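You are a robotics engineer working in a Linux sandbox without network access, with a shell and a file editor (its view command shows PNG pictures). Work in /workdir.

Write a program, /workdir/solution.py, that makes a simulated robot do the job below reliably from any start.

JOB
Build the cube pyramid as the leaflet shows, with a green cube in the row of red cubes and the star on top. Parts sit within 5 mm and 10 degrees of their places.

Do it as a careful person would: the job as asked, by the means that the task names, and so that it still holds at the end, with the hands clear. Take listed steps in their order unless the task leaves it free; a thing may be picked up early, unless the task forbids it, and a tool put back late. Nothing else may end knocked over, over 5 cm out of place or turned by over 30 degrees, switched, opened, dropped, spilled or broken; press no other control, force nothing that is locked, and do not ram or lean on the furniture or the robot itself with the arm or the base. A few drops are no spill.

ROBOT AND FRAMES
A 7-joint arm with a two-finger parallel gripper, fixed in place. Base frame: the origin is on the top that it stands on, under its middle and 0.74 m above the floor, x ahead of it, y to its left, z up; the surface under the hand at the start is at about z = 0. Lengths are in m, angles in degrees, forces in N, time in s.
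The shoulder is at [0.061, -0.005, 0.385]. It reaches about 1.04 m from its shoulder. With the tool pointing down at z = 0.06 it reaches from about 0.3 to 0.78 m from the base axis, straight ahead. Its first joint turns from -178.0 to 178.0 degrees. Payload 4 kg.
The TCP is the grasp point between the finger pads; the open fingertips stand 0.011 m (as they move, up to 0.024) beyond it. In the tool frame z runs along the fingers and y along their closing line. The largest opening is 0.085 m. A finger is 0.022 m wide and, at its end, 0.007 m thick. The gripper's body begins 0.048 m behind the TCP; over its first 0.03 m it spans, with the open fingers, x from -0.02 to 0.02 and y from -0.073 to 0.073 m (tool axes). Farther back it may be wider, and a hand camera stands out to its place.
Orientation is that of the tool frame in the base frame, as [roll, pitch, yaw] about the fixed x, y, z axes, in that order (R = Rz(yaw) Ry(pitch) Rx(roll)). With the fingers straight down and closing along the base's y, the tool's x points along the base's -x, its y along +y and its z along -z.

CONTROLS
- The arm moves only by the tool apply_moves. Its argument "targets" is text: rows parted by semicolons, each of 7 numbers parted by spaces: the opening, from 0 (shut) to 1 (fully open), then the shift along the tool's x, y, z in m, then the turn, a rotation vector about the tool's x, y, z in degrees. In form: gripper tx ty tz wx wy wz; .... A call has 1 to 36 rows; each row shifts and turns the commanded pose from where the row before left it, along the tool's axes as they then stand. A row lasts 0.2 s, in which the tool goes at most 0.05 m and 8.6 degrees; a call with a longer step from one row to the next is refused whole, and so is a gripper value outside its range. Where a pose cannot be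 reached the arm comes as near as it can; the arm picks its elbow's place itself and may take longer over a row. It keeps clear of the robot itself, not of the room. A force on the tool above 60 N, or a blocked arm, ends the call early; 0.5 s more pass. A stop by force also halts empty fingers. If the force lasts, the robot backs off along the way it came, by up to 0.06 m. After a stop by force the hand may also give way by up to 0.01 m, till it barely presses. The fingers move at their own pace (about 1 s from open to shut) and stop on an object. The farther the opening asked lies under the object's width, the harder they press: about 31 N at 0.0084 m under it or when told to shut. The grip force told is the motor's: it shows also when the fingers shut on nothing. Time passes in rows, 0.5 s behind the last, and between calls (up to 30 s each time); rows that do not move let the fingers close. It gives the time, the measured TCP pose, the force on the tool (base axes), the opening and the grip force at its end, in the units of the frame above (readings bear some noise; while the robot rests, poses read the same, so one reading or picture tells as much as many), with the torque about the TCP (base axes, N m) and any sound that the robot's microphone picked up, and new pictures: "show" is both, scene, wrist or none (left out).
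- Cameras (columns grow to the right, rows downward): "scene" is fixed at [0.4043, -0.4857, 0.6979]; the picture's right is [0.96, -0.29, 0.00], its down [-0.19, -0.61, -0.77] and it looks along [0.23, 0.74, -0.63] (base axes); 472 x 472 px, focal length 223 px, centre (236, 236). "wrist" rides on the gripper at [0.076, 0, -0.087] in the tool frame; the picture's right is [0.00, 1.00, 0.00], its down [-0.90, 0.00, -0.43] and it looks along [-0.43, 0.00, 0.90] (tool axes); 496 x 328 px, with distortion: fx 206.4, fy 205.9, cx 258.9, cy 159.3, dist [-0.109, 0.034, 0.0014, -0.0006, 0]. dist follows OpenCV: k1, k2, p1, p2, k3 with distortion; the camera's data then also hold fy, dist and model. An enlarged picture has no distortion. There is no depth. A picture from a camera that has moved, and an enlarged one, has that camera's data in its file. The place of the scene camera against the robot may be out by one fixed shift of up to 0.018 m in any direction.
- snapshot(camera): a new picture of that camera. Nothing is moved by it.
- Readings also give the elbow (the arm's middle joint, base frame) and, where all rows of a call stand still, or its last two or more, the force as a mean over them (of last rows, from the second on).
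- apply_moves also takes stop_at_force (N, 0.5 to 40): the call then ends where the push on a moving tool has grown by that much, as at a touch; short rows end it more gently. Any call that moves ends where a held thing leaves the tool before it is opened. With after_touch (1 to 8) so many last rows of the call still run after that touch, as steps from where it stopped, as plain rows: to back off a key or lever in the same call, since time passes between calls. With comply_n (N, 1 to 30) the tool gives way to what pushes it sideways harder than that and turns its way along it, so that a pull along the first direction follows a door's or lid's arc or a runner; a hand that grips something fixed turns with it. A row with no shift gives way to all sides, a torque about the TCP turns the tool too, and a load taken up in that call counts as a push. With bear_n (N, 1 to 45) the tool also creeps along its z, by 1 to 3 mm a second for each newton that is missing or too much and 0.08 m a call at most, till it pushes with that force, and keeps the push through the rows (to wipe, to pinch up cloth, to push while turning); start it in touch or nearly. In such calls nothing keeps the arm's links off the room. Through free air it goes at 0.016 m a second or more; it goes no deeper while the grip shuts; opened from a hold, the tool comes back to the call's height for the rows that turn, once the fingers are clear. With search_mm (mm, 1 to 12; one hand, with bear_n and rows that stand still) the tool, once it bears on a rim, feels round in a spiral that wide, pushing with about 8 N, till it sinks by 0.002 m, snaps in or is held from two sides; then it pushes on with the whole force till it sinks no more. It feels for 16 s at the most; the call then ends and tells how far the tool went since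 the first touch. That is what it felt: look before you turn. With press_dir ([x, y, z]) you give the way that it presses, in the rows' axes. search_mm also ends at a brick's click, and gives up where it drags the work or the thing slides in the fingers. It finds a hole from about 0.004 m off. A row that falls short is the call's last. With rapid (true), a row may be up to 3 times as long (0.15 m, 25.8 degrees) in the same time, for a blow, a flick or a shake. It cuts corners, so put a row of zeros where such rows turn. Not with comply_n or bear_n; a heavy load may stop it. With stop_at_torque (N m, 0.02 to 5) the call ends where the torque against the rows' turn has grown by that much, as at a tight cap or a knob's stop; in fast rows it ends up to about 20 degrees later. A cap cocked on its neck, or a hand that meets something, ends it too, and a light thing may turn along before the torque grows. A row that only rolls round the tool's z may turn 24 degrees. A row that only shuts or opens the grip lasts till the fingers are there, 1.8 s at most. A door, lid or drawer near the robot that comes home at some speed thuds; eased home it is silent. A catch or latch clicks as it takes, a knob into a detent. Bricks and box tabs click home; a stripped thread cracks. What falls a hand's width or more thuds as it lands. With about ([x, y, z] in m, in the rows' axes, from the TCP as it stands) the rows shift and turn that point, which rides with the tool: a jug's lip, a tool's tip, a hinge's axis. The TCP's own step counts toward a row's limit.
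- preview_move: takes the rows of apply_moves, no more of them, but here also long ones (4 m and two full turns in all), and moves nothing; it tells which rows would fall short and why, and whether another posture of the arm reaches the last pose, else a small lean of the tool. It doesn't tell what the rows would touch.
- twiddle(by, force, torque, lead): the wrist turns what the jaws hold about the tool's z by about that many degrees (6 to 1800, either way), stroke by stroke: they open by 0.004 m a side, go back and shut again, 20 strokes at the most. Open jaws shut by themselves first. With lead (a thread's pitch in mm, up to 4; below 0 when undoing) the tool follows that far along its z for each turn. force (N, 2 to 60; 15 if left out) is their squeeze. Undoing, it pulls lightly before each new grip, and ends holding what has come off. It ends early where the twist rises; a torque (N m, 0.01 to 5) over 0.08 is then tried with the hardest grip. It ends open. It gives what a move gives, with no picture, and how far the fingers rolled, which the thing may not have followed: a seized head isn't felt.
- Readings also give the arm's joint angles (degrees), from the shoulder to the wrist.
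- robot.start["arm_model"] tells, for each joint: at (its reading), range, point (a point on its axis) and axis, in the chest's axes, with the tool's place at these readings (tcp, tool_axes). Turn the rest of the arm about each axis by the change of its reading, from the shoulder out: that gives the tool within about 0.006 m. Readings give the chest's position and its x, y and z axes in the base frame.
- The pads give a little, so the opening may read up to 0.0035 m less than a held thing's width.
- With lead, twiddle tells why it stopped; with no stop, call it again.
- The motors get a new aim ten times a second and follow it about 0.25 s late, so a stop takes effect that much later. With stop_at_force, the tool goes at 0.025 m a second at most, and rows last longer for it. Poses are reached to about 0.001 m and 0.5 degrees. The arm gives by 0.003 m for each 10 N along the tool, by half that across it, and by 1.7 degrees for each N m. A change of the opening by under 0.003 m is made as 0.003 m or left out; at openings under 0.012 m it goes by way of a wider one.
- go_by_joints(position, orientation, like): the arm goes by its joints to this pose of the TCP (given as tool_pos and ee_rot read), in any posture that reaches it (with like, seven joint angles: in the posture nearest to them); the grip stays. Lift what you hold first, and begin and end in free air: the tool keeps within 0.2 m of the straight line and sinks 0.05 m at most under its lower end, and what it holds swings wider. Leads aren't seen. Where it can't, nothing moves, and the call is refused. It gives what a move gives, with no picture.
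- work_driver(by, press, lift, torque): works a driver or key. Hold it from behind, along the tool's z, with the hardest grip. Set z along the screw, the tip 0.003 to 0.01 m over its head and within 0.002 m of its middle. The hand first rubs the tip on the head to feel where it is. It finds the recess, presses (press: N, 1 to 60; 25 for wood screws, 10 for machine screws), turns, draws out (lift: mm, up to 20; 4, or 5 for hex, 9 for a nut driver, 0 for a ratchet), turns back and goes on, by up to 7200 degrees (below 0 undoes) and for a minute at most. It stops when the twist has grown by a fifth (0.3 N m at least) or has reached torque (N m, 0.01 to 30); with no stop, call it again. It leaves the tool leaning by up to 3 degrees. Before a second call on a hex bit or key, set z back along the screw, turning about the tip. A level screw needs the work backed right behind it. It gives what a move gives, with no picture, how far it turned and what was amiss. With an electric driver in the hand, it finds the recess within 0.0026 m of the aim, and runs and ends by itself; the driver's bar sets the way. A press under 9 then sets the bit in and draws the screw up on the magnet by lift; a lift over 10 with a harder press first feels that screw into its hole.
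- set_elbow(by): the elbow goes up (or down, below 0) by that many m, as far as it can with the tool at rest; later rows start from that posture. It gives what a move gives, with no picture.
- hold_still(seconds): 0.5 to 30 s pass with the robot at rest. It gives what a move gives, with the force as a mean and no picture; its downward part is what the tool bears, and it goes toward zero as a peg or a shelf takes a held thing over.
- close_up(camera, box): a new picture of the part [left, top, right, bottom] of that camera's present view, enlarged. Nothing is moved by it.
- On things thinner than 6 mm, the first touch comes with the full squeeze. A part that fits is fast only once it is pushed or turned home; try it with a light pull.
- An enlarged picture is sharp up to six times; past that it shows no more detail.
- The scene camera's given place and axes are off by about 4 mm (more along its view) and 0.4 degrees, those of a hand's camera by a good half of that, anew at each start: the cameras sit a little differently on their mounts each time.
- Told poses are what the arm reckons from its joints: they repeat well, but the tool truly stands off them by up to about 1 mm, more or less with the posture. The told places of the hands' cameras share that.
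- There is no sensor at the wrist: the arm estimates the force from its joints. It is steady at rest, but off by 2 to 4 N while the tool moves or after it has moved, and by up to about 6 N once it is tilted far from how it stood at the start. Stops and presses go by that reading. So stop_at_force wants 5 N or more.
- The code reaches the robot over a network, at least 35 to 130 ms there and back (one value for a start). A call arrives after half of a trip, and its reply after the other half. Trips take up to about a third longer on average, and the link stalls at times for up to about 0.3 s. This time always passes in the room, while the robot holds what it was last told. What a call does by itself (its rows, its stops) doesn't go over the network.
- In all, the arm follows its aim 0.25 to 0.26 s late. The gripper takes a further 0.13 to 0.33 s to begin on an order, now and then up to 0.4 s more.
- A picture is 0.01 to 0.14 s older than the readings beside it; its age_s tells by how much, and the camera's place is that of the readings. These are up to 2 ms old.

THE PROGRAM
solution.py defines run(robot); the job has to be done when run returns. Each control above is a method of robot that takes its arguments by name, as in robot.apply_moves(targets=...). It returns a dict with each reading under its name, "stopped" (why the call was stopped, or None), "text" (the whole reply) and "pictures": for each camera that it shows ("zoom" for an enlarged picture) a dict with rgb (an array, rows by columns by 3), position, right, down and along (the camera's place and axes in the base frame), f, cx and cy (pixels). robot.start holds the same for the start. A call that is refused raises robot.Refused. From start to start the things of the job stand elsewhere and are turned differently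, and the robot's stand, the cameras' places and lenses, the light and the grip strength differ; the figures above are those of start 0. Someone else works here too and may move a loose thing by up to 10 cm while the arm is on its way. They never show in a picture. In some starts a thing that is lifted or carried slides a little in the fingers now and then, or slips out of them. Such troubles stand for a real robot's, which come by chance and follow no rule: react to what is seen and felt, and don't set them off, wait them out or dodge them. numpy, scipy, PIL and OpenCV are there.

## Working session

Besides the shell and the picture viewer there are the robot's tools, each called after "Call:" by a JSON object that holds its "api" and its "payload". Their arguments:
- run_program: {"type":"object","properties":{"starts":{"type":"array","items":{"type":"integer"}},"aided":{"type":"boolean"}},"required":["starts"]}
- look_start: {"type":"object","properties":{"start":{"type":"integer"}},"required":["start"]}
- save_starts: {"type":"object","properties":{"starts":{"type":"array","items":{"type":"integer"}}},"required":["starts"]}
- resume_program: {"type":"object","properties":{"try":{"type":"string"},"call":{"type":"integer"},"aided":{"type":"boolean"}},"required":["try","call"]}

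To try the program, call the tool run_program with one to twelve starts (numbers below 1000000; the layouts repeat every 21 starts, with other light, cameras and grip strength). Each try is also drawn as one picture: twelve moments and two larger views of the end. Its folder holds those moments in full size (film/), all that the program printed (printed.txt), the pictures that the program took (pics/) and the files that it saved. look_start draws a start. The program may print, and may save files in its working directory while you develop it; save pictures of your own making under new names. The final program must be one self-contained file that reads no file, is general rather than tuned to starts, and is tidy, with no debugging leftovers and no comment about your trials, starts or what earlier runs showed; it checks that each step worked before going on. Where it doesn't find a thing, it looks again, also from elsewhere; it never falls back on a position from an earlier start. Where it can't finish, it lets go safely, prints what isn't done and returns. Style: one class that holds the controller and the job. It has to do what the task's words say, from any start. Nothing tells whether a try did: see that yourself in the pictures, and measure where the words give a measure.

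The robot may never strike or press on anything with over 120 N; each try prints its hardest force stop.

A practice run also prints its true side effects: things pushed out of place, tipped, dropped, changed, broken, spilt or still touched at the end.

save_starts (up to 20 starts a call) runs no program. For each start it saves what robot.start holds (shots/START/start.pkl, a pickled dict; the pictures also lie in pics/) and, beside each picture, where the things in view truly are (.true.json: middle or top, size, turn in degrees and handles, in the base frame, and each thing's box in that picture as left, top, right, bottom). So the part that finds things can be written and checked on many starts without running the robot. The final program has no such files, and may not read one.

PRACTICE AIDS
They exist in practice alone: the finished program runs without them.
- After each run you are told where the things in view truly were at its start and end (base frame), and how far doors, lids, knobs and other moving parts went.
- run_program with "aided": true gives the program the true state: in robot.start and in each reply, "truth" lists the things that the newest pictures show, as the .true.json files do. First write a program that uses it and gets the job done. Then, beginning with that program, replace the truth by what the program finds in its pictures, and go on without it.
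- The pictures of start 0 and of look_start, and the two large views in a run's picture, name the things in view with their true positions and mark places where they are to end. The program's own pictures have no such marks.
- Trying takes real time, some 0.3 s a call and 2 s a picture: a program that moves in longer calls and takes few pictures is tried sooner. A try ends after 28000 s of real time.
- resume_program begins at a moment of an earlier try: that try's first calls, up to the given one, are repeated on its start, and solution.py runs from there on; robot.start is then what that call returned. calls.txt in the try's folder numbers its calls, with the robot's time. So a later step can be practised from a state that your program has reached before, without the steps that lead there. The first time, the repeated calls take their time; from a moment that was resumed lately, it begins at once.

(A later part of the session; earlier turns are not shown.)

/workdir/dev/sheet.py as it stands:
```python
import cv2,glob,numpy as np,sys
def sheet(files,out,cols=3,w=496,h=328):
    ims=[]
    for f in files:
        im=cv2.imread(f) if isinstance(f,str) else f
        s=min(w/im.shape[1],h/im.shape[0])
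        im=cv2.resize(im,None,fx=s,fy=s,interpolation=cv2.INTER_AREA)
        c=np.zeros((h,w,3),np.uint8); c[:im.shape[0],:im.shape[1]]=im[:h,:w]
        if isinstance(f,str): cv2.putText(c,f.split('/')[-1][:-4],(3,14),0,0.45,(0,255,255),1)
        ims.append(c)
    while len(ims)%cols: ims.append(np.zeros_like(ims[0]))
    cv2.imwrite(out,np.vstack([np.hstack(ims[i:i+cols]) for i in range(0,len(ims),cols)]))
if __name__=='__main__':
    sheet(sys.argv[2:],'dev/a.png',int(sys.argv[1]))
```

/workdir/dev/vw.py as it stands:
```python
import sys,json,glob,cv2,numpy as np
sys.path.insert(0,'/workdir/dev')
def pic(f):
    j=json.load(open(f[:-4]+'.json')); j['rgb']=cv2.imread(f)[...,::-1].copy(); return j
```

```bash
cd /workdir/dev; cat p4_job.py
```

```text
class PyramidBuilder:
    """The controller and the job. A step that fails raises RuntimeError and is planned anew."""

    def __init__(self, robot):
        self.robot = robot
        self.slots = pyramid_slots()
        self.mount = np.eye(4)
        self.stand = None
        self.leaflet = None
        self.spots = []
        self.parts = []
        self.held = None
        self.opening = FULL_OPENING
        self.read(robot.start)
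        self.aim = self.tool

    # Moving

    def read(self, reply):
        self.tool = pose_from(reply)
        self.width = reply["gripper_width"]
        self.joints = np.radians(reply["joint angles"])

    def follow(self, poses, **options):
        """Move through closely spaced poses; tells whether nothing stopped the arm."""
        for first in range(0, len(poses), 36):
            batch = poses[first:first + 36]
            reply = self.robot.apply_moves(targets=row_text([self.aim, *batch], self.opening), **options)
            self.read(reply)
            self.aim = self.tool if reply["stopped"] else batch[-1]
            if self.held and self.width < self.held.hold.width - 0.006:
                self.held = None
                raise RuntimeError("the part slipped out of the fingers")
            if reply["stopped"]:
                return False
        return True

    def move(self, goal):
        if not self.follow(steps_between(self.aim, goal, 0.025, np.radians(6))):
            raise RuntimeError("the arm was stopped on its way")

    def feel_toward(self, goal):
        """Move slowly, and no farther than to a touch; tells whether the way was free."""
        start, line = self.aim[:3, 3], goal[:3, 3] - self.aim[:3, 3]
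        if self.follow(steps_between(self.aim, goal, 0.005, np.radians(2)), stop_at_force=TOUCH_FORCE):
            return True
        self.aim = make_pose(start + line * ((self.tool[:3, 3] - start) @ line) / (line @ line), goal[:3, :3])
        return False

    def settle(self, goal, tolerance):
        """Creep up on the goal until the measured pose is within the tolerance sideways."""
        for attempt in range(10):
            miss = goal[:3, 3] - self.tool[:3, 3]
            if np.linalg.norm(miss[:2]) < tolerance * (1 + attempt / 8) and abs(miss[2]) < 0.001:
                return
            self.move(make_pose(self.aim[:3, 3] + (0.7 if attempt else 1) * miss, goal[:3, :3]))

    def set_opening(self, opening):
        self.opening = opening
        self.follow([self.aim])

    def can_follow(self, poses):
        """Whether the robot's own preview finds the poses in reach."""
        poses = poses[::-1][::len(poses) // 36 + 1][::-1]
        return "would fall short" not in self.robot.preview_move(
            targets=row_text([self.aim, *poses], self.opening))

    def travel(self, goal):
        """Go through free air to the goal by the lowest route that is clear."""
        if abs(self.joints[2]) > np.radians(25):
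            self.read(self.robot.set_elbow(by=0.3))
        if distance(self.aim, self.tool) > 0.003 or angle_between(self.aim, self.tool) > np.radians(1):
            self.aim = self.tool
        start, end = tool_state(self.aim), tool_state(goal)
        roll = self.joints[6] + wrap(wrist_roll(self.aim) - self.joints[6])
        end[3] = start[3] + wrap(end[3] - wrist_roll(goal)) - wrap(start[3] - roll) + wrist_roll(goal) - roll
        hand, room = self.hand(), self.room(self.parts)
        ends = [(pose, clearance(pose, hand, room) - 0.003) for pose in (self.aim, goal)]
        for route in routes(start, end):
            if all(clearance(pose, hand, room) > min(0.015, *(gap + 0.2 * distance(pose, at) for at, gap in ends))
                   for pose in poses_along(route, 0.02, np.radians(5))):
                poses = poses_along(route, 0.04, np.radians(8)) + [goal]
                if self.can_follow(poses):
                    if not self.follow(poses):
                        raise RuntimeError("the arm was stopped on its way")
                    return
        raise RuntimeError("there is no clear route")

    def hand(self):
        if self.held:
            return packed(hand_solids(self.width) + moved(self.held.shape.solids, self.held.grip))
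        return packed(hand_solids(self.width) + finger_solids(self.opening))

    def room(self, parts):
        """What the arm has to keep clear of, with the given parts."""
        solids = [TABLE, *ROBOT_BODY] + solids_of(parts)
        if self.leaflet is not None:
            solids += moved(LEAFLET_ROOM, self.leaflet) + moved(STAND_SHAPE.solids, self.stand)
        return packed(solids)

    # Seeing

    def look(self, box=None):
        """A view from the wrist camera, enlarged if a box is given."""
        if box is None:
            view = make_view(self.robot.snapshot(camera="wrist")["pictures"]["wrist"])
        else:
            view = make_view(self.robot.close_up(camera="wrist", box=box)["pictures"]["zoom"])
        view.pose = view.told @ self.mount
        view.hand = moved(finger_solids(self.width), self.tool)
        if self.held:
            self.measure_grip(view)
            view.hand += moved(self.held.shape.solids, self.tool @ self.held.grip)
        return view

    def measure_grip(self, view):
        """Find the held part in the view; it can slide between the pads and turn about them."""
        part, axis = self.held, np.abs(self.held.hold.axis)
        spread = np.r_[0.003 - 0.0023 * axis, 0.012 + 0.09 * axis]
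        slides = sorted(itertools.product((0, 1, -1, 2, -2), (0, -1, 1, -2, -3, -4), (0, 1, -1, 2, -2)),
                        key=lambda slide: np.abs(slide).sum())
        pose = self.tool @ part.grip
        starts = (shifted(pose, 0.004 * (x * self.tool[:3, 0] + z * UP))
                  @ twist_pose(np.r_[0, 0, 0, 0.2 * angle * axis]) for x, z, angle in slides)
        fit = best_fit(view, part.shape, starts, spread, 0.003, solids_of(self.parts))
        if fit.share > 0.5:
            part.grip = np.linalg.inv(self.tool) @ fit.pose

    def scenery(self):
        return ROBOT_BODY + moved([LEAFLET_CARD], self.leaflet) + moved(STAND_SHAPE.solids, self.stand)

    def observe(self, view):
        """Bring the list of parts up to date with what the view shows."""
        for part in sorted(self.parts, key=lambda part: distance(part.pose, view.pose)):
            self.track(view, part)
        clear = open_area(view, moved([LEAFLET_CARD], self.leaflet))
        least = 0.15 * (CUBE * view.f / view.pose[2, 3]) ** 2
        for colour in COLOUR_NAMES:
            known = clear & open_area(view, solids_of([part for part in self.parts if part.colour == colour]))
            for blob in blobs((view.labels == colour) & known, least)[:12]:
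                self.discover(view, blob, colour, known & (blob | (view.labels == 0)), 2)
        self.match_slots()

    def fit_part(self, view, shape, pose, reach, blockers):
        """Fit a part as standing level, unless a tilted or raised pose fits clearly better."""
        fits = [fit_edges(view, shape, pose, FREE, reach, blockers)]
        fits[0].pose = righted(shape, fits[0].pose)
        levels = [shape.height / 2] + [slot.pose[2, 3] for slot in self.slots if slot.shape is shape]
        level = min(levels, key=lambda z: abs(z - pose[2, 3]))
        if abs(level - pose[2, 3]) < 0.008 and pose[2, 2] > 0.9:
            flat = flat_pose(pose[0, 3], pose[1, 3], level, yaw_of(pose))
            fits.append(fit_edges(view, shape, flat, FLAT, reach, blockers))
        return fits[0] if fits[0].share > fits[-1].share + 0.2 else fits[-1]

    def track(self, view, part):
        """Refine a part's pose if the view is a good one, and forget the part if it has gone."""
        span = distance(view.pose, part.pose)
        if span > max(0.28, 0.9 * part.span):
            return
        blockers = self.scenery() + solids_of(without(self.parts, part))
        sight, cover = colour_cover(view, part.shape, part.pose, part.colour, blockers)
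        if sight < 0.35:
            return
        fit = self.fit_part(view, part.shape, part.pose, 0.001 + 0.008 * part.span, blockers)
        if fit.share > 0.65 and colour_cover(view, part.shape, fit.pose, part.colour, blockers)[1] > 0.5:
            if fit.count > 20:
                part.pose, part.span = fit.pose, span
        elif cover < 0.3 or (sight > 0.8 and fit.share < 0.45):
            self.parts = without(self.parts, part)

    def discover(self, view, blob, colour, known, splits):
        """Add the part that a patch of colour shows, on the table or on the stand."""
        middle = middle_of(blob)
        levels = [0.0] + [level for level in TRAY_FLOOR + CUBE * np.arange(len(ROWS) + 1)
                          if self.over_tray(on_level(view, middle, level + CUBE / 2)[0])
                          and level < max([TRAY_FLOOR] + [part.pose[2, 3] for part in self.parts]) + CUBE * 0.6]
        matches = []
        for shape in (CUBE_SHAPE, STAR_SHAPE) if colour == YELLOW else (CUBE_SHAPE,):
            for level, (index, rest) in itertools.product(levels, enumerate(shape.rests)):
                yaws = np.arange(0, 2 * np.pi / (1 if index else shape.symmetry), np.radians(10))
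                share, pose = match_outline(view, shape, blob, known, [shifted(rest, level * UP)], yaws)
                matches.append((share - 0.05 * (level > 0) - 0.05 * (index > 0), shape, pose))
        share, shape, pose = max(matches, key=lambda match: match[0])
        if share > 0.62 and self.within_reach(pose):
            blockers = self.scenery() + solids_of(self.parts)
            span = distance(view.pose, pose)
            fit = self.fit_part(view, shape, pose, 0.002 + 0.006 * span, blockers)
            sight, cover = colour_cover(view, shape, fit.pose, colour, blockers)
            apart = all(distance(fit.pose, part.pose) > 0.8 * CUBE for part in self.parts)
            if apart and sight > 0.4 and cover > 0.6 and (fit.share > 0.55 or share > 0.8):
                self.parts.append(Record(colour=colour, shape=shape, pose=fit.pose, span=span))
                return
        size = (CUBE * view.f / np.linalg.norm(on_level(view, middle, CUBE / 2)[0] - view.pose[:3, 3])) ** 2
        if splits and 1.5 * size < blob.sum() < 8 * size:
            for half in split_in_two(blob):
                self.discover(view, half, colour, known & (half | ~blob), splits - 1)

    def in_stand(self, point):
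        return carry(np.linalg.inv(self.stand), point)

    def over_tray(self, point):
        return (np.abs(self.in_stand(point)[:2]) < np.add(TRAY_OUTER, 0.008)).all()

    def within_reach(self, pose):
        return (np.linalg.norm((pose[:3, 3] - SHOULDER)[:2]) < 1.02
                and carry(np.linalg.inv(self.leaflet), pose[:3, 3])[1] < 0.2)

    def match_slots(self):
        """Note which part sits in each slot, well within the tolerance and on a sound base."""
        for slot in self.slots:
            seat = self.stand @ slot.pose
            slot.part = next((part for part in self.parts
                              if suits(part, slot) and all(below.part for below in slot.rests_on)
                              and distance(part.pose, seat) < 0.0036
                              and any(angle_between(pose, seat) < np.radians(6)
                                      for pose in alike_poses(CUBE_SHAPE, part.pose))), None)

    def loose_parts(self):
        return without(self.parts, *(slot.part for slot in self.slots))

    def missing(self):
        """How many of the job's parts are nowhere to be seen."""
        parts = self.parts + ([self.held] if self.held else [])
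        return sum(sum(suits(part, slot) for part in parts) <= sum(suits(other, slot) for other in self.slots[:i])
                   for i, slot in enumerate(self.slots))

    # Getting to know the room

    def find_stand(self):
        """The stand's rough pose, from the fixed camera or from turning the hand's camera."""
        views = [make_view(self.robot.snapshot(camera="scene")["pictures"]["scene"]), self.look()]
        bearing = bearing_of(self.aim[:3, 3])
        self.move(shifted(self.aim, max(0.0, 0.33 - self.aim[2, 3]) * UP))
        for roll in np.radians([120, 40, -40, -120, 0]):
            share, stand = max(map(spot_stand, views), key=lambda match: match[0])
            if share > 0.7:
                return stand
            self.travel(tool_pose((*(SHOULDER + 0.36 * turn("z", 0.7 * bearing) @ X)[:2], 0.36), bearing + roll))
            views = [self.look()]
        raise RuntimeError("the stand is not to be seen")

    def survey(self):
        """Find the stand, its front, the leaflet and the parts, and calibrate the camera."""
        stand = self.find_stand()
        bearing = bearing_of(stand[:3, 3])
        rolls = np.radians([105, 0, -105]) * np.sign(self.joints[6] or 1)
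        views = []
        for roll in rolls:
            self.travel(tool_pose(stand[:3, 3] + 0.42 * UP, bearing + roll, 0.15))
            views.append(self.look())
        share, stand = max(map(spot_stand, views), key=lambda match: match[0])
        if share < 0.7:
            raise RuntimeError("the stand is not where it seemed to be")
        leaflet, share = fit_leaflet(views, stand)
        if share < 0.5:
            raise RuntimeError("the leaflet is not to be seen")
        if carry(np.linalg.inv(stand), leaflet[:3, 3])[1] < 0:
            stand = stand @ flat_pose(0, 0, 0, np.pi)
        self.stand, self.leaflet = stand, leaflet
        close_views = []
        for roll, lean in zip(rolls[::-1], (0.3, -0.1, 0.3)):
            tool = tool_pose(carry(stand, TRAY_RIM * UP), bearing + roll, lean)
            self.travel(tool @ make_pose((-0.02, 0, -0.13)))
            close_views.append(self.look(AHEAD_BOX))
        self.calibrate(close_views + views)
        for view in views:
            self.observe(view)
        self.search()
        self.choose_spots()

    def calibrate(self, views):
        for _ in range(2):
            sightings = [(view, fit_stand(view, self.stand, [])) for view in views]
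            sightings = [(view, fit) for view, fit in sightings if fit.share > 0.55]
            if len(sightings) < 2:
                raise RuntimeError("the stand's rim is not clearly seen")
            self.mount, self.stand = adjust_mount(sightings, self.stand)
            for view in views:
                view.pose = view.told @ self.mount

    def search(self):
        """Look over the table from one place after another until all parts are known."""
        places = [self.in_stand(self.aim[:3, 3])[:2], (0, -0.05), (0.2, -0.05), (-0.2, -0.05), (0, -0.2),
                  (0.35, 0), (-0.35, 0)]
        for (along, across), roll in itertools.product(places, np.radians([70, -70])):
            if not self.missing():
                return
            point = carry(self.stand, np.array([along, min(across, 0.08), 0.36])) - SHOULDER
            point[:2] *= np.clip(np.linalg.norm(point[:2]), 0.36, 0.62) / np.linalg.norm(point[:2])
            tool = tool_pose(SHOULDER + point, bearing_of(SHOULDER + point) + roll, 0.2)
            if clearance(tool, self.hand(), self.room(self.parts)) > 0.02:
                self.travel(tool)
                self.observe(self.look())

    def choose_spots(self):
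        """Places in easy reach, amid where the parts lie, to set a part down for a new grip."""
        patch = ConvexHull([pose[:2, 3] for pose in [self.stand, self.leaflet] + [part.pose for part in self.parts]])
        grid = carry(self.stand, np.array([(x, y, 0) for x in np.arange(-0.45, 0.46, 0.025)
                                           for y in np.arange(-0.3, 0.11, 0.025)]))
        self.spots = [spot for spot in grid
                      if (patch.equations @ np.r_[spot[:2], 1]).max() < 0.03
                      and 0.34 < np.linalg.norm((spot - SHOULDER)[:2]) < 0.65 and bearing_of(spot) < 1.3
                      and (np.abs(self.in_stand(spot)[:2]) > (0.19, 0.12)).any()]

    # Planning

    def has_room(self, tool, opening, room):
        """Whether the open hand can go in to the tool pose and out again."""
        hand = packed(hand_solids(opening))
        return all(clearance(backed_off(tool, rise), hand, room) > 0.002 + 0.05 * rise
                   for rise in np.linspace(0, LIFT, 5))

    def seat_for(self, slot, grip, hold):
        """The slot's pose, turned so that the hand has room to set a part with that grip there."""
        seats = [seat for seat in alike_poses(slot.shape, self.stand @ slot.pose)
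                 if abs(seat[:3, :3] @ hold.axis @ self.stand[:3, 1]) > 0.9]
        tools = [(seat @ np.linalg.inv(grip), seat) for seat in seats]
        room = self.room(without(self.parts, *(part for part in self.parts if part is self.fetching)))
        for tool, seat in sorted(tools, key=lambda pair: abs(wrist_roll(pair[0]))):
            if (abs(wrist_roll(tool)) < MOST_ROLL and tool[2, 2] < -0.9
                    and self.has_room(tool, hold.width + RELEASE, room)):
                return seat
        return None

    def spot_for(self, shape, grip, hold, near):
        """An upright pose on the table, away from other parts, for a part with that grip."""
        others = without(self.parts, self.fetching)
        room = self.room(others)

        def cost(spot):
            gap = min([0.11] + [np.linalg.norm((part.pose[:3, 3] - spot)[:2]) for part in others])
            return np.linalg.norm(spot - near) - 20 * gap

        for spot, roll in itertools.product(sorted(self.spots, key=cost)[:30], np.radians([0, 45, -45, 90, -90])):
            pose = flat_pose(spot[0], spot[1], shape.height / 2, 0)
            heading = tool_state(pose @ np.linalg.inv(grip))[3]
            pose = pose @ flat_pose(0, 0, 0, bearing_of(spot) + roll - heading)
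            if (self.has_room(pose @ np.linalg.inv(grip), hold.width + RELEASE, room)
                    and not self.is_awkward(Record(shape=shape, pose=pose))):
                return pose
        return None

    def is_awkward(self, part):
        """Whether the part would be hard to grip plainly once the pyramid stands."""
        room = self.room([Record(shape=slot.shape, pose=self.stand @ slot.pose) for slot in self.slots[:-1]])
        return part.pose[2, 2] < 0.9 or not any(
            self.has_room(grasp.tool, grasp.opening, room) for grasp in grasp_choices(part, True))

    def plan_grasp(self, part, slot):
        """A grasp with which the part can go into the slot or, without a slot, onto the table."""
        self.fetching = part
        room = self.room(without(self.parts, part))
        table = packed([TABLE])
        for grasp in grasp_choices(part, slot is not None):
            if not self.has_room(grasp.tool, grasp.opening, room):
                continue
            grasp.grip = grip_of(grasp)
            if slot:
                usable = self.seat_for(slot, grasp.grip, grasp.hold) is not None
            else:
                upright = part.shape.rests[0] @ np.linalg.inv(grasp.grip)
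                usable = upright[2, 2] < -0.2 and separation(packed(hand_solids(grasp.opening)), upright, table) > 0.002
            if usable:
                return grasp
        return None

    def choose(self, slot):
        """The part to pick next, and the slot if it can go there directly.

        Parts that lie amiss on the stand come first, then those that are hard to grip.
        """
        loose = sorted(self.loose_parts(), key=lambda part: distance(part.pose, self.stand))
        amiss = [part for part in loose if part.pose[2, 3] > TRAY_FLOOR and self.over_tray(part.pose[:3, 3])]
        awkward = sorted(amiss, key=lambda part: -part.pose[2, 3])[:1] or list(filter(self.is_awkward, loose))
        wanted = [part for part in loose if suits(part, slot)]
        if not wanted:
            raise RuntimeError(f"no part is found for the {slot.name}")
        in_the_way = sorted(loose, key=lambda part: distance(part.pose, (awkward or wanted)[0].pose))
        for parts in awkward, wanted, in_the_way:
            for goal, part in itertools.product((slot, None), parts):
                if (goal is None or suits(part, slot)) and self.plan_grasp(part, goal):
                    return part, goal
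        raise RuntimeError("no part can be gripped")

    # Handling

    def pick(self, part, slot):
        """Go to the part, look at it again and lift it; nothing is gripped if it has gone."""
        for attempt in range(4):
            grasp = self.plan_grasp(part, slot)
            if grasp is None:
                raise RuntimeError("there is no room to grip the part")
            standoff = backed_off(grasp.tool)
            self.opening = grasp.opening
            if attempt and distance(standoff, self.aim) < 0.012 and angle_between(standoff, self.aim) < 0.2:
                break
            self.travel(standoff)
            self.observe(self.look())
            if not any(part is other for other in self.loose_parts()):
                return
        else:
            raise RuntimeError("the part does not stay in place")
        self.move(standoff)
        if abs(self.width - self.opening) > 0.004:
            self.set_opening(grasp.opening)
        if self.feel_toward(grasp.tool) or distance(self.tool, grasp.tool) < 0.003:
            self.set_opening(0.0)
            if abs(self.width - grasp.hold.width) < 0.0035:
                part.grip, part.hold = grasp.grip, grasp.hold
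                self.held, self.parts = part, without(self.parts, part)
            else:
                self.set_opening(grasp.opening)
        self.move(standoff)
        if not self.held:
            self.observe(self.look())
            raise RuntimeError("the grip failed")

    def let_go(self):
        """Open the fingers, draw back and see where the part stands."""
        part, self.held = self.held, None
        part.pose, part.span = righted(part.shape, self.tool @ part.grip), 0.25
        self.parts.append(part)
        self.set_opening(min(part.hold.width + RELEASE, FULL_OPENING))
        self.move(backed_off(self.aim))
        self.observe(self.look())

    def set_down(self):
        """Stand the held part on a free spot of the table."""
        part = self.held
        spot = self.spot_for(part.shape, part.grip, part.hold, self.aim[:3, 3])
        if spot is None:
            raise RuntimeError("there is no free spot on the table")
        self.travel(backed_off(spot @ np.linalg.inv(part.grip)))
        self.observe(self.look())
        if any(distance(other.pose, spot) < 0.055 for other in self.parts):
            raise RuntimeError("the spot on the table is taken")
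        self.look(HELD_BOX)
        goal = spot @ np.linalg.inv(part.grip)
        self.move(backed_off(goal))
        if not self.feel_toward(shifted(goal, -0.0007 * UP)) and self.tool[2, 3] > goal[2, 3] + 0.005:
            self.move(backed_off(goal))
            raise RuntimeError("the part met something above the table")
        self.let_go()

    def sighted_seat(self, view, slot, seat):
        """The seat as the view shows it: by the tray's rim, or for the star by the top cube."""
        if slot.shape is STAR_SHAPE:
            top = slot.rests_on[0].part
            fit = fit_edges(view, top.shape, top.pose, FLAT / 4, 0.0015, solids_of(without(self.parts, top)))
            pose = fit.pose if fit.share > 0.6 else top.pose
            return flat_pose(*pose[:2, 3], seat[2, 3], yaw_of(seat) + wrap(yaw_of(pose) - yaw_of(seat), np.pi / 2))
        if slot.lip:
            fit = fit_edges(view, STAND_SHAPE, self.stand, (0.001, 0.001, 0.0005, 1e-6, 1e-6, 0.003), 0.0015,
                            solids_of(self.parts))
            if fit.share > 0.6:
                return fit.pose @ np.linalg.inv(self.stand) @ seat
        return seat

    def spaced(self, slot, seat, gap):
        """The seat, shifted along the row to keep that gap from its neighbours and the tray's ends."""
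        here = self.in_stand(seat[:3, 3])
        low, high = -1.0, 1.0
        if slot.lip and slot.shape is CUBE_SHAPE:
            low, high = np.array([-1, 1]) * (TRAY_INNER[0] - CUBE / 2) - slot.pose[0, 3]
        for part in self.parts:
            along, across, up = self.in_stand(part.pose[:3, 3]) - here
            if abs(up) < CUBE / 3 and abs(across) < CUBE / 2:
                low, high = (max(low, along + CUBE), high) if along < 0 else (low, min(high, along - CUBE))
        if high - low < -0.002 or low > 0.004 or high < -0.004:
            raise RuntimeError(f"the place of the {slot.name} is not free")
        shift = np.clip(0, low + gap, high - gap) if high - low > 2 * gap else (low + high) / 2
        return shifted(seat, shift * self.stand[:3, 0])

    def place(self, slot, seat):
        """Bring the held part in from the side, line it up over its seat and lower it."""
        def tool_at(pose, rise):
            return shifted(pose, rise * UP) @ np.linalg.inv(self.held.grip)

        hover = 0.015 + (CUBE if slot.shape is CUBE_SHAPE else slot.lip)
        if distance(self.aim, tool_at(seat, hover)) > 0.015:
            side = np.sign(self.in_stand(self.aim[:3, 3])[1]) * self.stand[:3, 1]
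            self.travel(tool_at(shifted(seat, 0.06 * side), hover))
            self.observe(self.look(HELD_BOX))
            if self.seat_for(slot, self.held.grip, self.held.hold) is None:
                return
        self.move(tool_at(self.spaced(slot, seat, 0.003), hover))
        view = self.look(HELD_BOX)
        self.observe(view)
        seat = self.sighted_seat(view, slot, seat)
        entry = self.spaced(slot, seat, 0.003)
        self.settle(tool_at(entry, hover), 0.0007)
        if slot.lip and self.lower(tool_at(entry, slot.lip + 0.002), hover):
            seat = self.sighted_seat(self.look(HELD_BOX), slot, seat)
            entry = self.spaced(slot, seat, 0.003)
            self.settle(tool_at(entry, slot.lip + 0.002), 0.0004 if slot.shape is CUBE_SHAPE else 0.00025)
        self.lower(tool_at(entry, 0.002), hover)
        seat = self.spaced(slot, seat, 0.001)
        if slot.shape is CUBE_SHAPE:
            self.settle(tool_at(seat, 0.002), 0.0006)
        self.lower(tool_at(seat, -0.0005), hover)
        self.let_go()

    def lower(self, goal, retreat):
        """Go straight down to the goal's height; after a jam on the way, rise and give up the step."""
        drop = (goal[2, 3] - self.tool[2, 3]) * UP
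        self.feel_toward(shifted(self.aim, drop))
        if self.tool[2, 3] > goal[2, 3] + 0.0028:
            self.move(shifted(self.aim, (goal[2, 3] + retreat - self.aim[2, 3]) * UP))
            raise RuntimeError("the part jammed above its seat")
        return True

    # The job

    def step(self, slot):
        """One step toward filling the slot."""
        if not self.held:
            self.pick(*self.choose(slot))
            return
        self.fetching = None
        seat = self.seat_for(slot, self.held.grip, self.held.hold) if suits(self.held, slot) else None
        amiss = any(part.pose[2, 3] > TRAY_FLOOR and self.over_tray(part.pose[:3, 3]) for part in self.loose_parts())
        if seat is None or amiss:
            self.set_down()
        else:
            self.place(slot, seat)

    def run(self):
        self.fetching = None
        self.survey()
        setbacks = 0
        for _ in range(150):
            slot = next((slot for slot in self.slots if not slot.part), None)
            if slot is None:
                break
            try:
                self.step(slot)
            except RuntimeError as trouble:
                print(f"Setback: {trouble}.")
                setbacks += 1
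                if setbacks > 8:
                    break
                if clearance(self.aim, self.hand(), self.room(self.parts)) < 0.005 or self.aim[2, 3] < 0.09:
                    self.move(backed_off(self.aim))
                if not self.held:
                    self.opening = 0.06
                    self.search()
        print([slot.name for slot in self.slots if not slot.part])


def run(robot):
    PyramidBuilder(robot).run()
```

```bash
cd /workdir/dev; cat tail.py; cat rp.py; cat ba2.py; ls /workdir /workdir/runs
```

```text
# ---- development logging
import pickle as _pickle, time as _time
_LOG = open("log.txt", "w", buffering=1)
_S = Record(calls=0, time=0.0, states=[])
def _log(*a): print(f"[{_S.calls} {_S.time:.0f}s]", *a, file=_LOG)
def _mm(v): return (np.asarray(v) * 1e3).round(1).tolist()
def _dg(v): return np.degrees(v).round(1).tolist()
def _ps(p): return f"{_mm(p[:3,3])} yaw {_dg(yaw_of(p))} tilt {_dg(np.arccos(min(1,p[2,2])))}"
def _pn(p): return f"{COLOUR_NAMES[p.colour]}{'*' if p.shape is STAR_SHAPE else ''}@{_ps(p.pose)}"
class _Proxy:
    def __init__(s, r): s.r = r; s.start = r.start; s.Refused = r.Refused
    def __getattr__(s, name):
        def call(**k):
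            _S.calls += 1
            out = getattr(s.r, name)(**k)
            _S.time = out.get("time", _S.time); _S.last = out
            if name == "preview_move" and "would fall short" in out: _log("PREVIEW", out["would fall short"][:200])
            if name == "set_elbow": _log("set_elbow", out["joint angles"])
            if out.get("stopped"): _log("STOPPED", out["stopped"][:150], out.get("contact_force"))
            if out.get("sound"): _log("SOUND", out["sound"])
            return out
        return call
def _wrap(name, before=None, after=None):
    old = getattr(PyramidBuilder, name)
    def new(self, *a, **k):
        token = before(self, *a, **k) if before else None
        try: out = old(self, *a, **k)
        except RuntimeError as e:
            if not getattr(e, "logged", 0): _log("TROUBLE in", name, e); e.logged = 1
            raise
        if after: after(self, out, token, *a, **k)
        return out
    setattr(PyramidBuilder, name, new)
def _plain(p): return dict(colour=p.colour, star=p.shape is STAR_SHAPE, pose=p.pose, span=p.span, grip=getattr(p, "grip", None), hold=next((i for i, h in enumerate(p.shape.holds) if h is getattr(p, "hold", None)), 0))
def _snap(self, *a):
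    _S.states.append(dict(call=_S.calls + 1, mount=self.mount, stand=self.stand, leaflet=self.leaflet, tool=self.tool, width=self.width, parts=[_plain(p) for p in self.parts], held=self.held and _plain(self.held)))
    _pickle.dump(_S.states, open("states.pkl", "wb"))
_wrap("look", _snap)
_wrap("follow", None, lambda s, o, t, poses, **k: _log(" move", len(poses), "F" if k else "", _mm(s.tool[:3, 3]), _dg(tool_state(s.tool)[3:]), "err", _mm(s.tool[:3, 3] - poses[-1][:3, 3]), "j", np.degrees(s.joints).round().astype(int).tolist(), "w", round(s.width * 1e3, 1), "f", _S.last.get("contact_force")))
_wrap("travel")
_wrap("calibrate", None, lambda s, o, t, views: _log("mount", _mm(s.mount[:3, 3]), np.degrees(cv2.Rodrigues(s.mount[:3, :3].copy())[0].ravel()).round(2), "stand", _ps(s.stand), "leaflet", _ps(s.leaflet)))
def _obs(s, o, old, view):
    for p, pose in old:
        if not any(p is q for q in s.parts): _log("  GONE", _pn(p))
        elif distance(p.pose, pose) > 0.004: _log("  MOVED", _pn(p), _mm(distance(p.pose, pose)))
    new = [p for p in s.parts if not any(p is q for q, _ in old)]
    if len(new) > 8: _log("  NEW", len(new))
    else:
        for p in new: _log("  NEW", _pn(p))
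_wrap("observe", lambda s, v: [(p, p.pose) for p in s.parts], _obs)
_best_fit = best_fit
def best_fit(*a):
    _S.fit = _best_fit(*a); return _S.fit
def _gr(s, o, old, view):
    d = s.held.grip[:3, 3]
    _log("  grip", _mm(d), "change", _mm(d - old[:3, 3]), np.degrees(cv2.Rodrigues(s.held.grip[:3, :3] @ old[:3, :3].T)[0].ravel()).round(1), "share", round(_S.fit.share, 2), _S.fit.count)
_wrap("measure_grip", lambda s, v: s.held.grip, _gr)
_wrap("pick", lambda s, p, slot: _log("PICK", _pn(p), "for", slot and slot.name))
_wrap("place", lambda s, slot, seat: _log("PLACE", slot.name))
_wrap("set_down", lambda s: _log("SET DOWN"))
_wrap("choose")
_wrap("search", lambda s: _log("SEARCH missing", s.missing()))
_wrap("sighted_seat", None, lambda s, o, t, view, slot, seat: _log("  seat shift", _mm((o[:3, 3] - (s.stand @ slot.pose)[:3, 3]) @ s.stand[:3, :3]), _dg(wrap(yaw_of(o) - yaw_of(s.stand), np.pi))))
def _lg(s, o, p, *a):
    q = np.linalg.inv(s.stand) @ p.pose
    _log("  RELEASED", "seen" if any(p is x for x in s.parts) else "NOT SEEN", _mm(q[:3, 3]), _dg(wrap(yaw_of(q), np.pi / 2)), "tilt", _dg(np.arccos(min(1, q[2, 2]))), "span", round(p.span, 2), "filled", sum(bool(x.part) for x in s.slots))
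_wrap("let_go", lambda s, *a: s.held, _lg)
def run(robot):
    b = PyramidBuilder(_Proxy(robot))
    t = _time.time()
    try: b.run()
    finally:
        _log("END real", round(_time.time() - t), "cpu", round(_time.process_time()))
        if b.stand is not None:
            _log("STAND", *b.stand[:2, 3], yaw_of(b.stand))
            for p in b.parts: _log(" final", _pn(p))
from vw import *
from sol import *
import pickle,sys
from sheet import sheet
class R: pass
def unplain(d):
    if not d: return None
    sh=STAR_SHAPE if d['star'] else CUBE_SHAPE
    return Record(colour=d['colour'],shape=sh,pose=d['pose'],span=d['span'],grip=d['grip'],hold=sh.holds[d['hold']])
_cache={}
def states(run):
    if run not in _cache: _cache[run]=pickle.load(open(glob.glob(f'/workdir/runs/{run}*/states.pkl')[0],'rb'))
    return _cache[run]
def load(run,call):
    """builder in the state before the look of that call; b.look(...) replays it"""
    st=next(s for s in states(run) if s['call']==call)
    fs=sorted((f for f in glob.glob(f'/workdir/runs/{run}*/pics/*.png') if 'scene' not in f),key=lambda f:int(f.split('/')[-1].split('_')[0]))
    f=fs[len(fs)-len(states(run))+[s['call'] for s in states(run)].index(call)]
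    r=R(); r.start=dict(tool_pos=[0,0,0],ee_rot=[0,0,0],gripper_width=.085); r.start['joint angles']=[0]*7
    P=pic(f); r.snapshot=r.close_up=lambda **k: dict(pictures=dict(wrist=P,zoom=P))
    b=PyramidBuilder(r); b.file=f; b.picture=P
    for k in ('mount','stand','leaflet','tool','width'): setattr(b,k,st[k])
    b.aim=b.tool; b.parts=[unplain(p) for p in st['parts']]; b.held=unplain(st['held'])
    if b.stand is not None: b.match_slots()
    return b
def show(view,items,k=2,raw=None):
    im=np.clip(view.image*190,0,255).astype(np.uint8)[...,::-1] if raw is None else raw[...,::-1]
    im=cv2.resize(im,None,fx=k,fy=k,interpolation=cv2.INTER_CUBIC)
    for pts,col in items:
        px=pts if pts.shape[1]==2 else project(view,pts)
        for q in (px+.5)*k-.5:
            if np.abs(q).max()<4000: cv2.circle(im,(int(round(q[0])),int(round(q[1]))),1,col,-1)
    return im
def vis(view,shape,pose,blockers=[]): return carry(pose,visible_edges(view,shape,pose,blockers)[0])
def overlay(run,call,k=2):
    b=load(run,call); v=b.look(); it=[]
    if b.leaflet is not None:
        b.observe(v)
        it=[(vis(v,STAND_SHAPE,b.stand,solids_of(b.parts)),(255,0,0))]+[(vis(v,p.shape,p.pose,b.scenery()+solids_of(without(b.parts,p))),(255,0,255)) for p in b.parts]
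    if b.held:
        v.hand=moved(finger_solids(b.width),b.tool); it.append((vis(v,b.held.shape,b.tool@b.held.grip),(0,255,255)))
    im=show(v,it,k); cv2.putText(im,str(call),(3,16),0,.6,(0,0,0),2); return im
if __name__=='__main__':
    k=float(sys.argv[2]); ims=[overlay(sys.argv[1],int(c),k) for c in sys.argv[3:]]
    sheet(ims,'/workdir/dev/a.png',min(len(ims),int(1650/496/k)),int(496*k),int(330*k))
from rp import *
import sol
from scipy.sparse import lil_matrix
np.set_printoptions(suppress=True,linewidth=200)
run=sys.argv[1]; last=int(sys.argv[2])
S0=[s for s in states(run) if s['stand'] is not None][-1]; S=S0['stand']; M=S0['mount']
obs=[]; cubes=[]; views=[]
for st in states(run)[1:last]:
    b=load(run,st['call']); b.mount=M; b.held=None; v=b.look()
    if st['held']: v.hand+=moved(b.parts[0].shape.solids if 0 else CUBE_SHAPE.solids,b.tool@st['held']['grip'])
    if v.pose[2,3]>.4: continue
    k=len(views); views.append(v)
    parts=b.parts or [unplain(p) for p in next(s for s in states(run) if s['parts'])['parts']]
    starts = [S @ flat_pose(0, y, 0, 0) for y in (0, -0.0015,0.0015,-0.003,0.003)]
    f=max((fit_edges(v,STAND_SHAPE,s,(0.002,0.003,0.003,1e-6,1e-6,0.02),0.002,solids_of(parts)) for s in starts),key=lambda f:f.share)
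    if f.count>40 and f.share>.9 and distance(v.pose,S)<.3: obs.append((k,-1,f))
    for p in parts:
        if p.shape is CUBE_SHAPE and p.pose[2,3]<.02 and distance(p.pose,v.pose)<.28:
            f=fit_edges(v,CUBE_SHAPE,p.pose,FLAT+[0,0,.002,0,0,0],0.004,moved(STAND_SHAPE.solids,S)+solids_of(without(parts,p)))
            if f.share>.9 and f.count>45:
                j=next((j for j,c in enumerate(cubes) if distance(c,f.pose)<.006 and angle_between(c,f.pose)<.1),None)
                if j is None: j=len(cubes); cubes.append(f.pose)
                obs.append((k,j,f))
print(len(views),len(cubes),len(obs))
nv,nc=len(views),len(cubes)
def res(x,free):
    mount=twist_pose(x[:6]*1e-3); L,W,l,w,z,dc,zc=x[6:13]*1e-3; st=S@flat_pose(x[13]*1e-3,x[14]*1e-3,0,x[15]*1e-3)
    V=x[16:16+6*nv].reshape(-1,6); C=x[16+6*nv:].reshape(-1,3); out=[x[:3]/3,x[3:6]/4,(V/[.3,.3,.3,1,1,1]).ravel(),x[12:13]/free]
    for k,j,f in obs:
        v=views[k]; v.pose=v.told@mount@twist_pose(V[k]*1e-3)
        if j<0:
            P=f.points.copy(); ax,ay=np.abs(P[:,:2]).T
            P[:,0]+=np.sign(P[:,0])*(np.isclose(ax,TRAY_OUTER[0])*L+np.isclose(ax,TRAY_INNER[0])*l)
            P[:,1]+=np.sign(P[:,1])*(np.isclose(ay,TRAY_OUTER[1])*W+np.isclose(ay,TRAY_INNER[1])*w); P[:,2]+=z; P=carry(st,P)
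        else: P=carry(flat_pose(*cubes[j][:2,3],.018+zc,yaw_of(cubes[j]))@flat_pose(C[j,0]*1e-3,C[j,1]*1e-3,0,C[j,2]*1e-2),f.points*(1+dc/.018))
        out.append(((project(v,P)-f.places)*f.normals).sum(1)*np.sqrt(f.weights)/.8)
    return np.concatenate(out)
for free in (.01,5):
    s=least_squares(res,np.zeros(16+6*nv+3*nc),args=(free,),loss='soft_l1',diff_step=1e-3,max_nfev=12); x=s.x
    print('mount',x[:6].round(2),'dL dW dl dw dz dcube zc',x[6:13].round(2),'stand',x[13:16].round(2),'rms',np.sqrt((s.fun**2).mean()).round(2))
    print(x[16:16+6*nv].reshape(-1,6).std(0).round(2))
/workdir:
dev
pics
runs
shots
solution.py
start0

/workdir/runs:
002_start1
003_start13
005_start0
006_start0
007_start1
007_start10
007_start11
007_start13
007_start17
007_start19
007_start2
007_start8
008_start0
009_start0
010_start0
```

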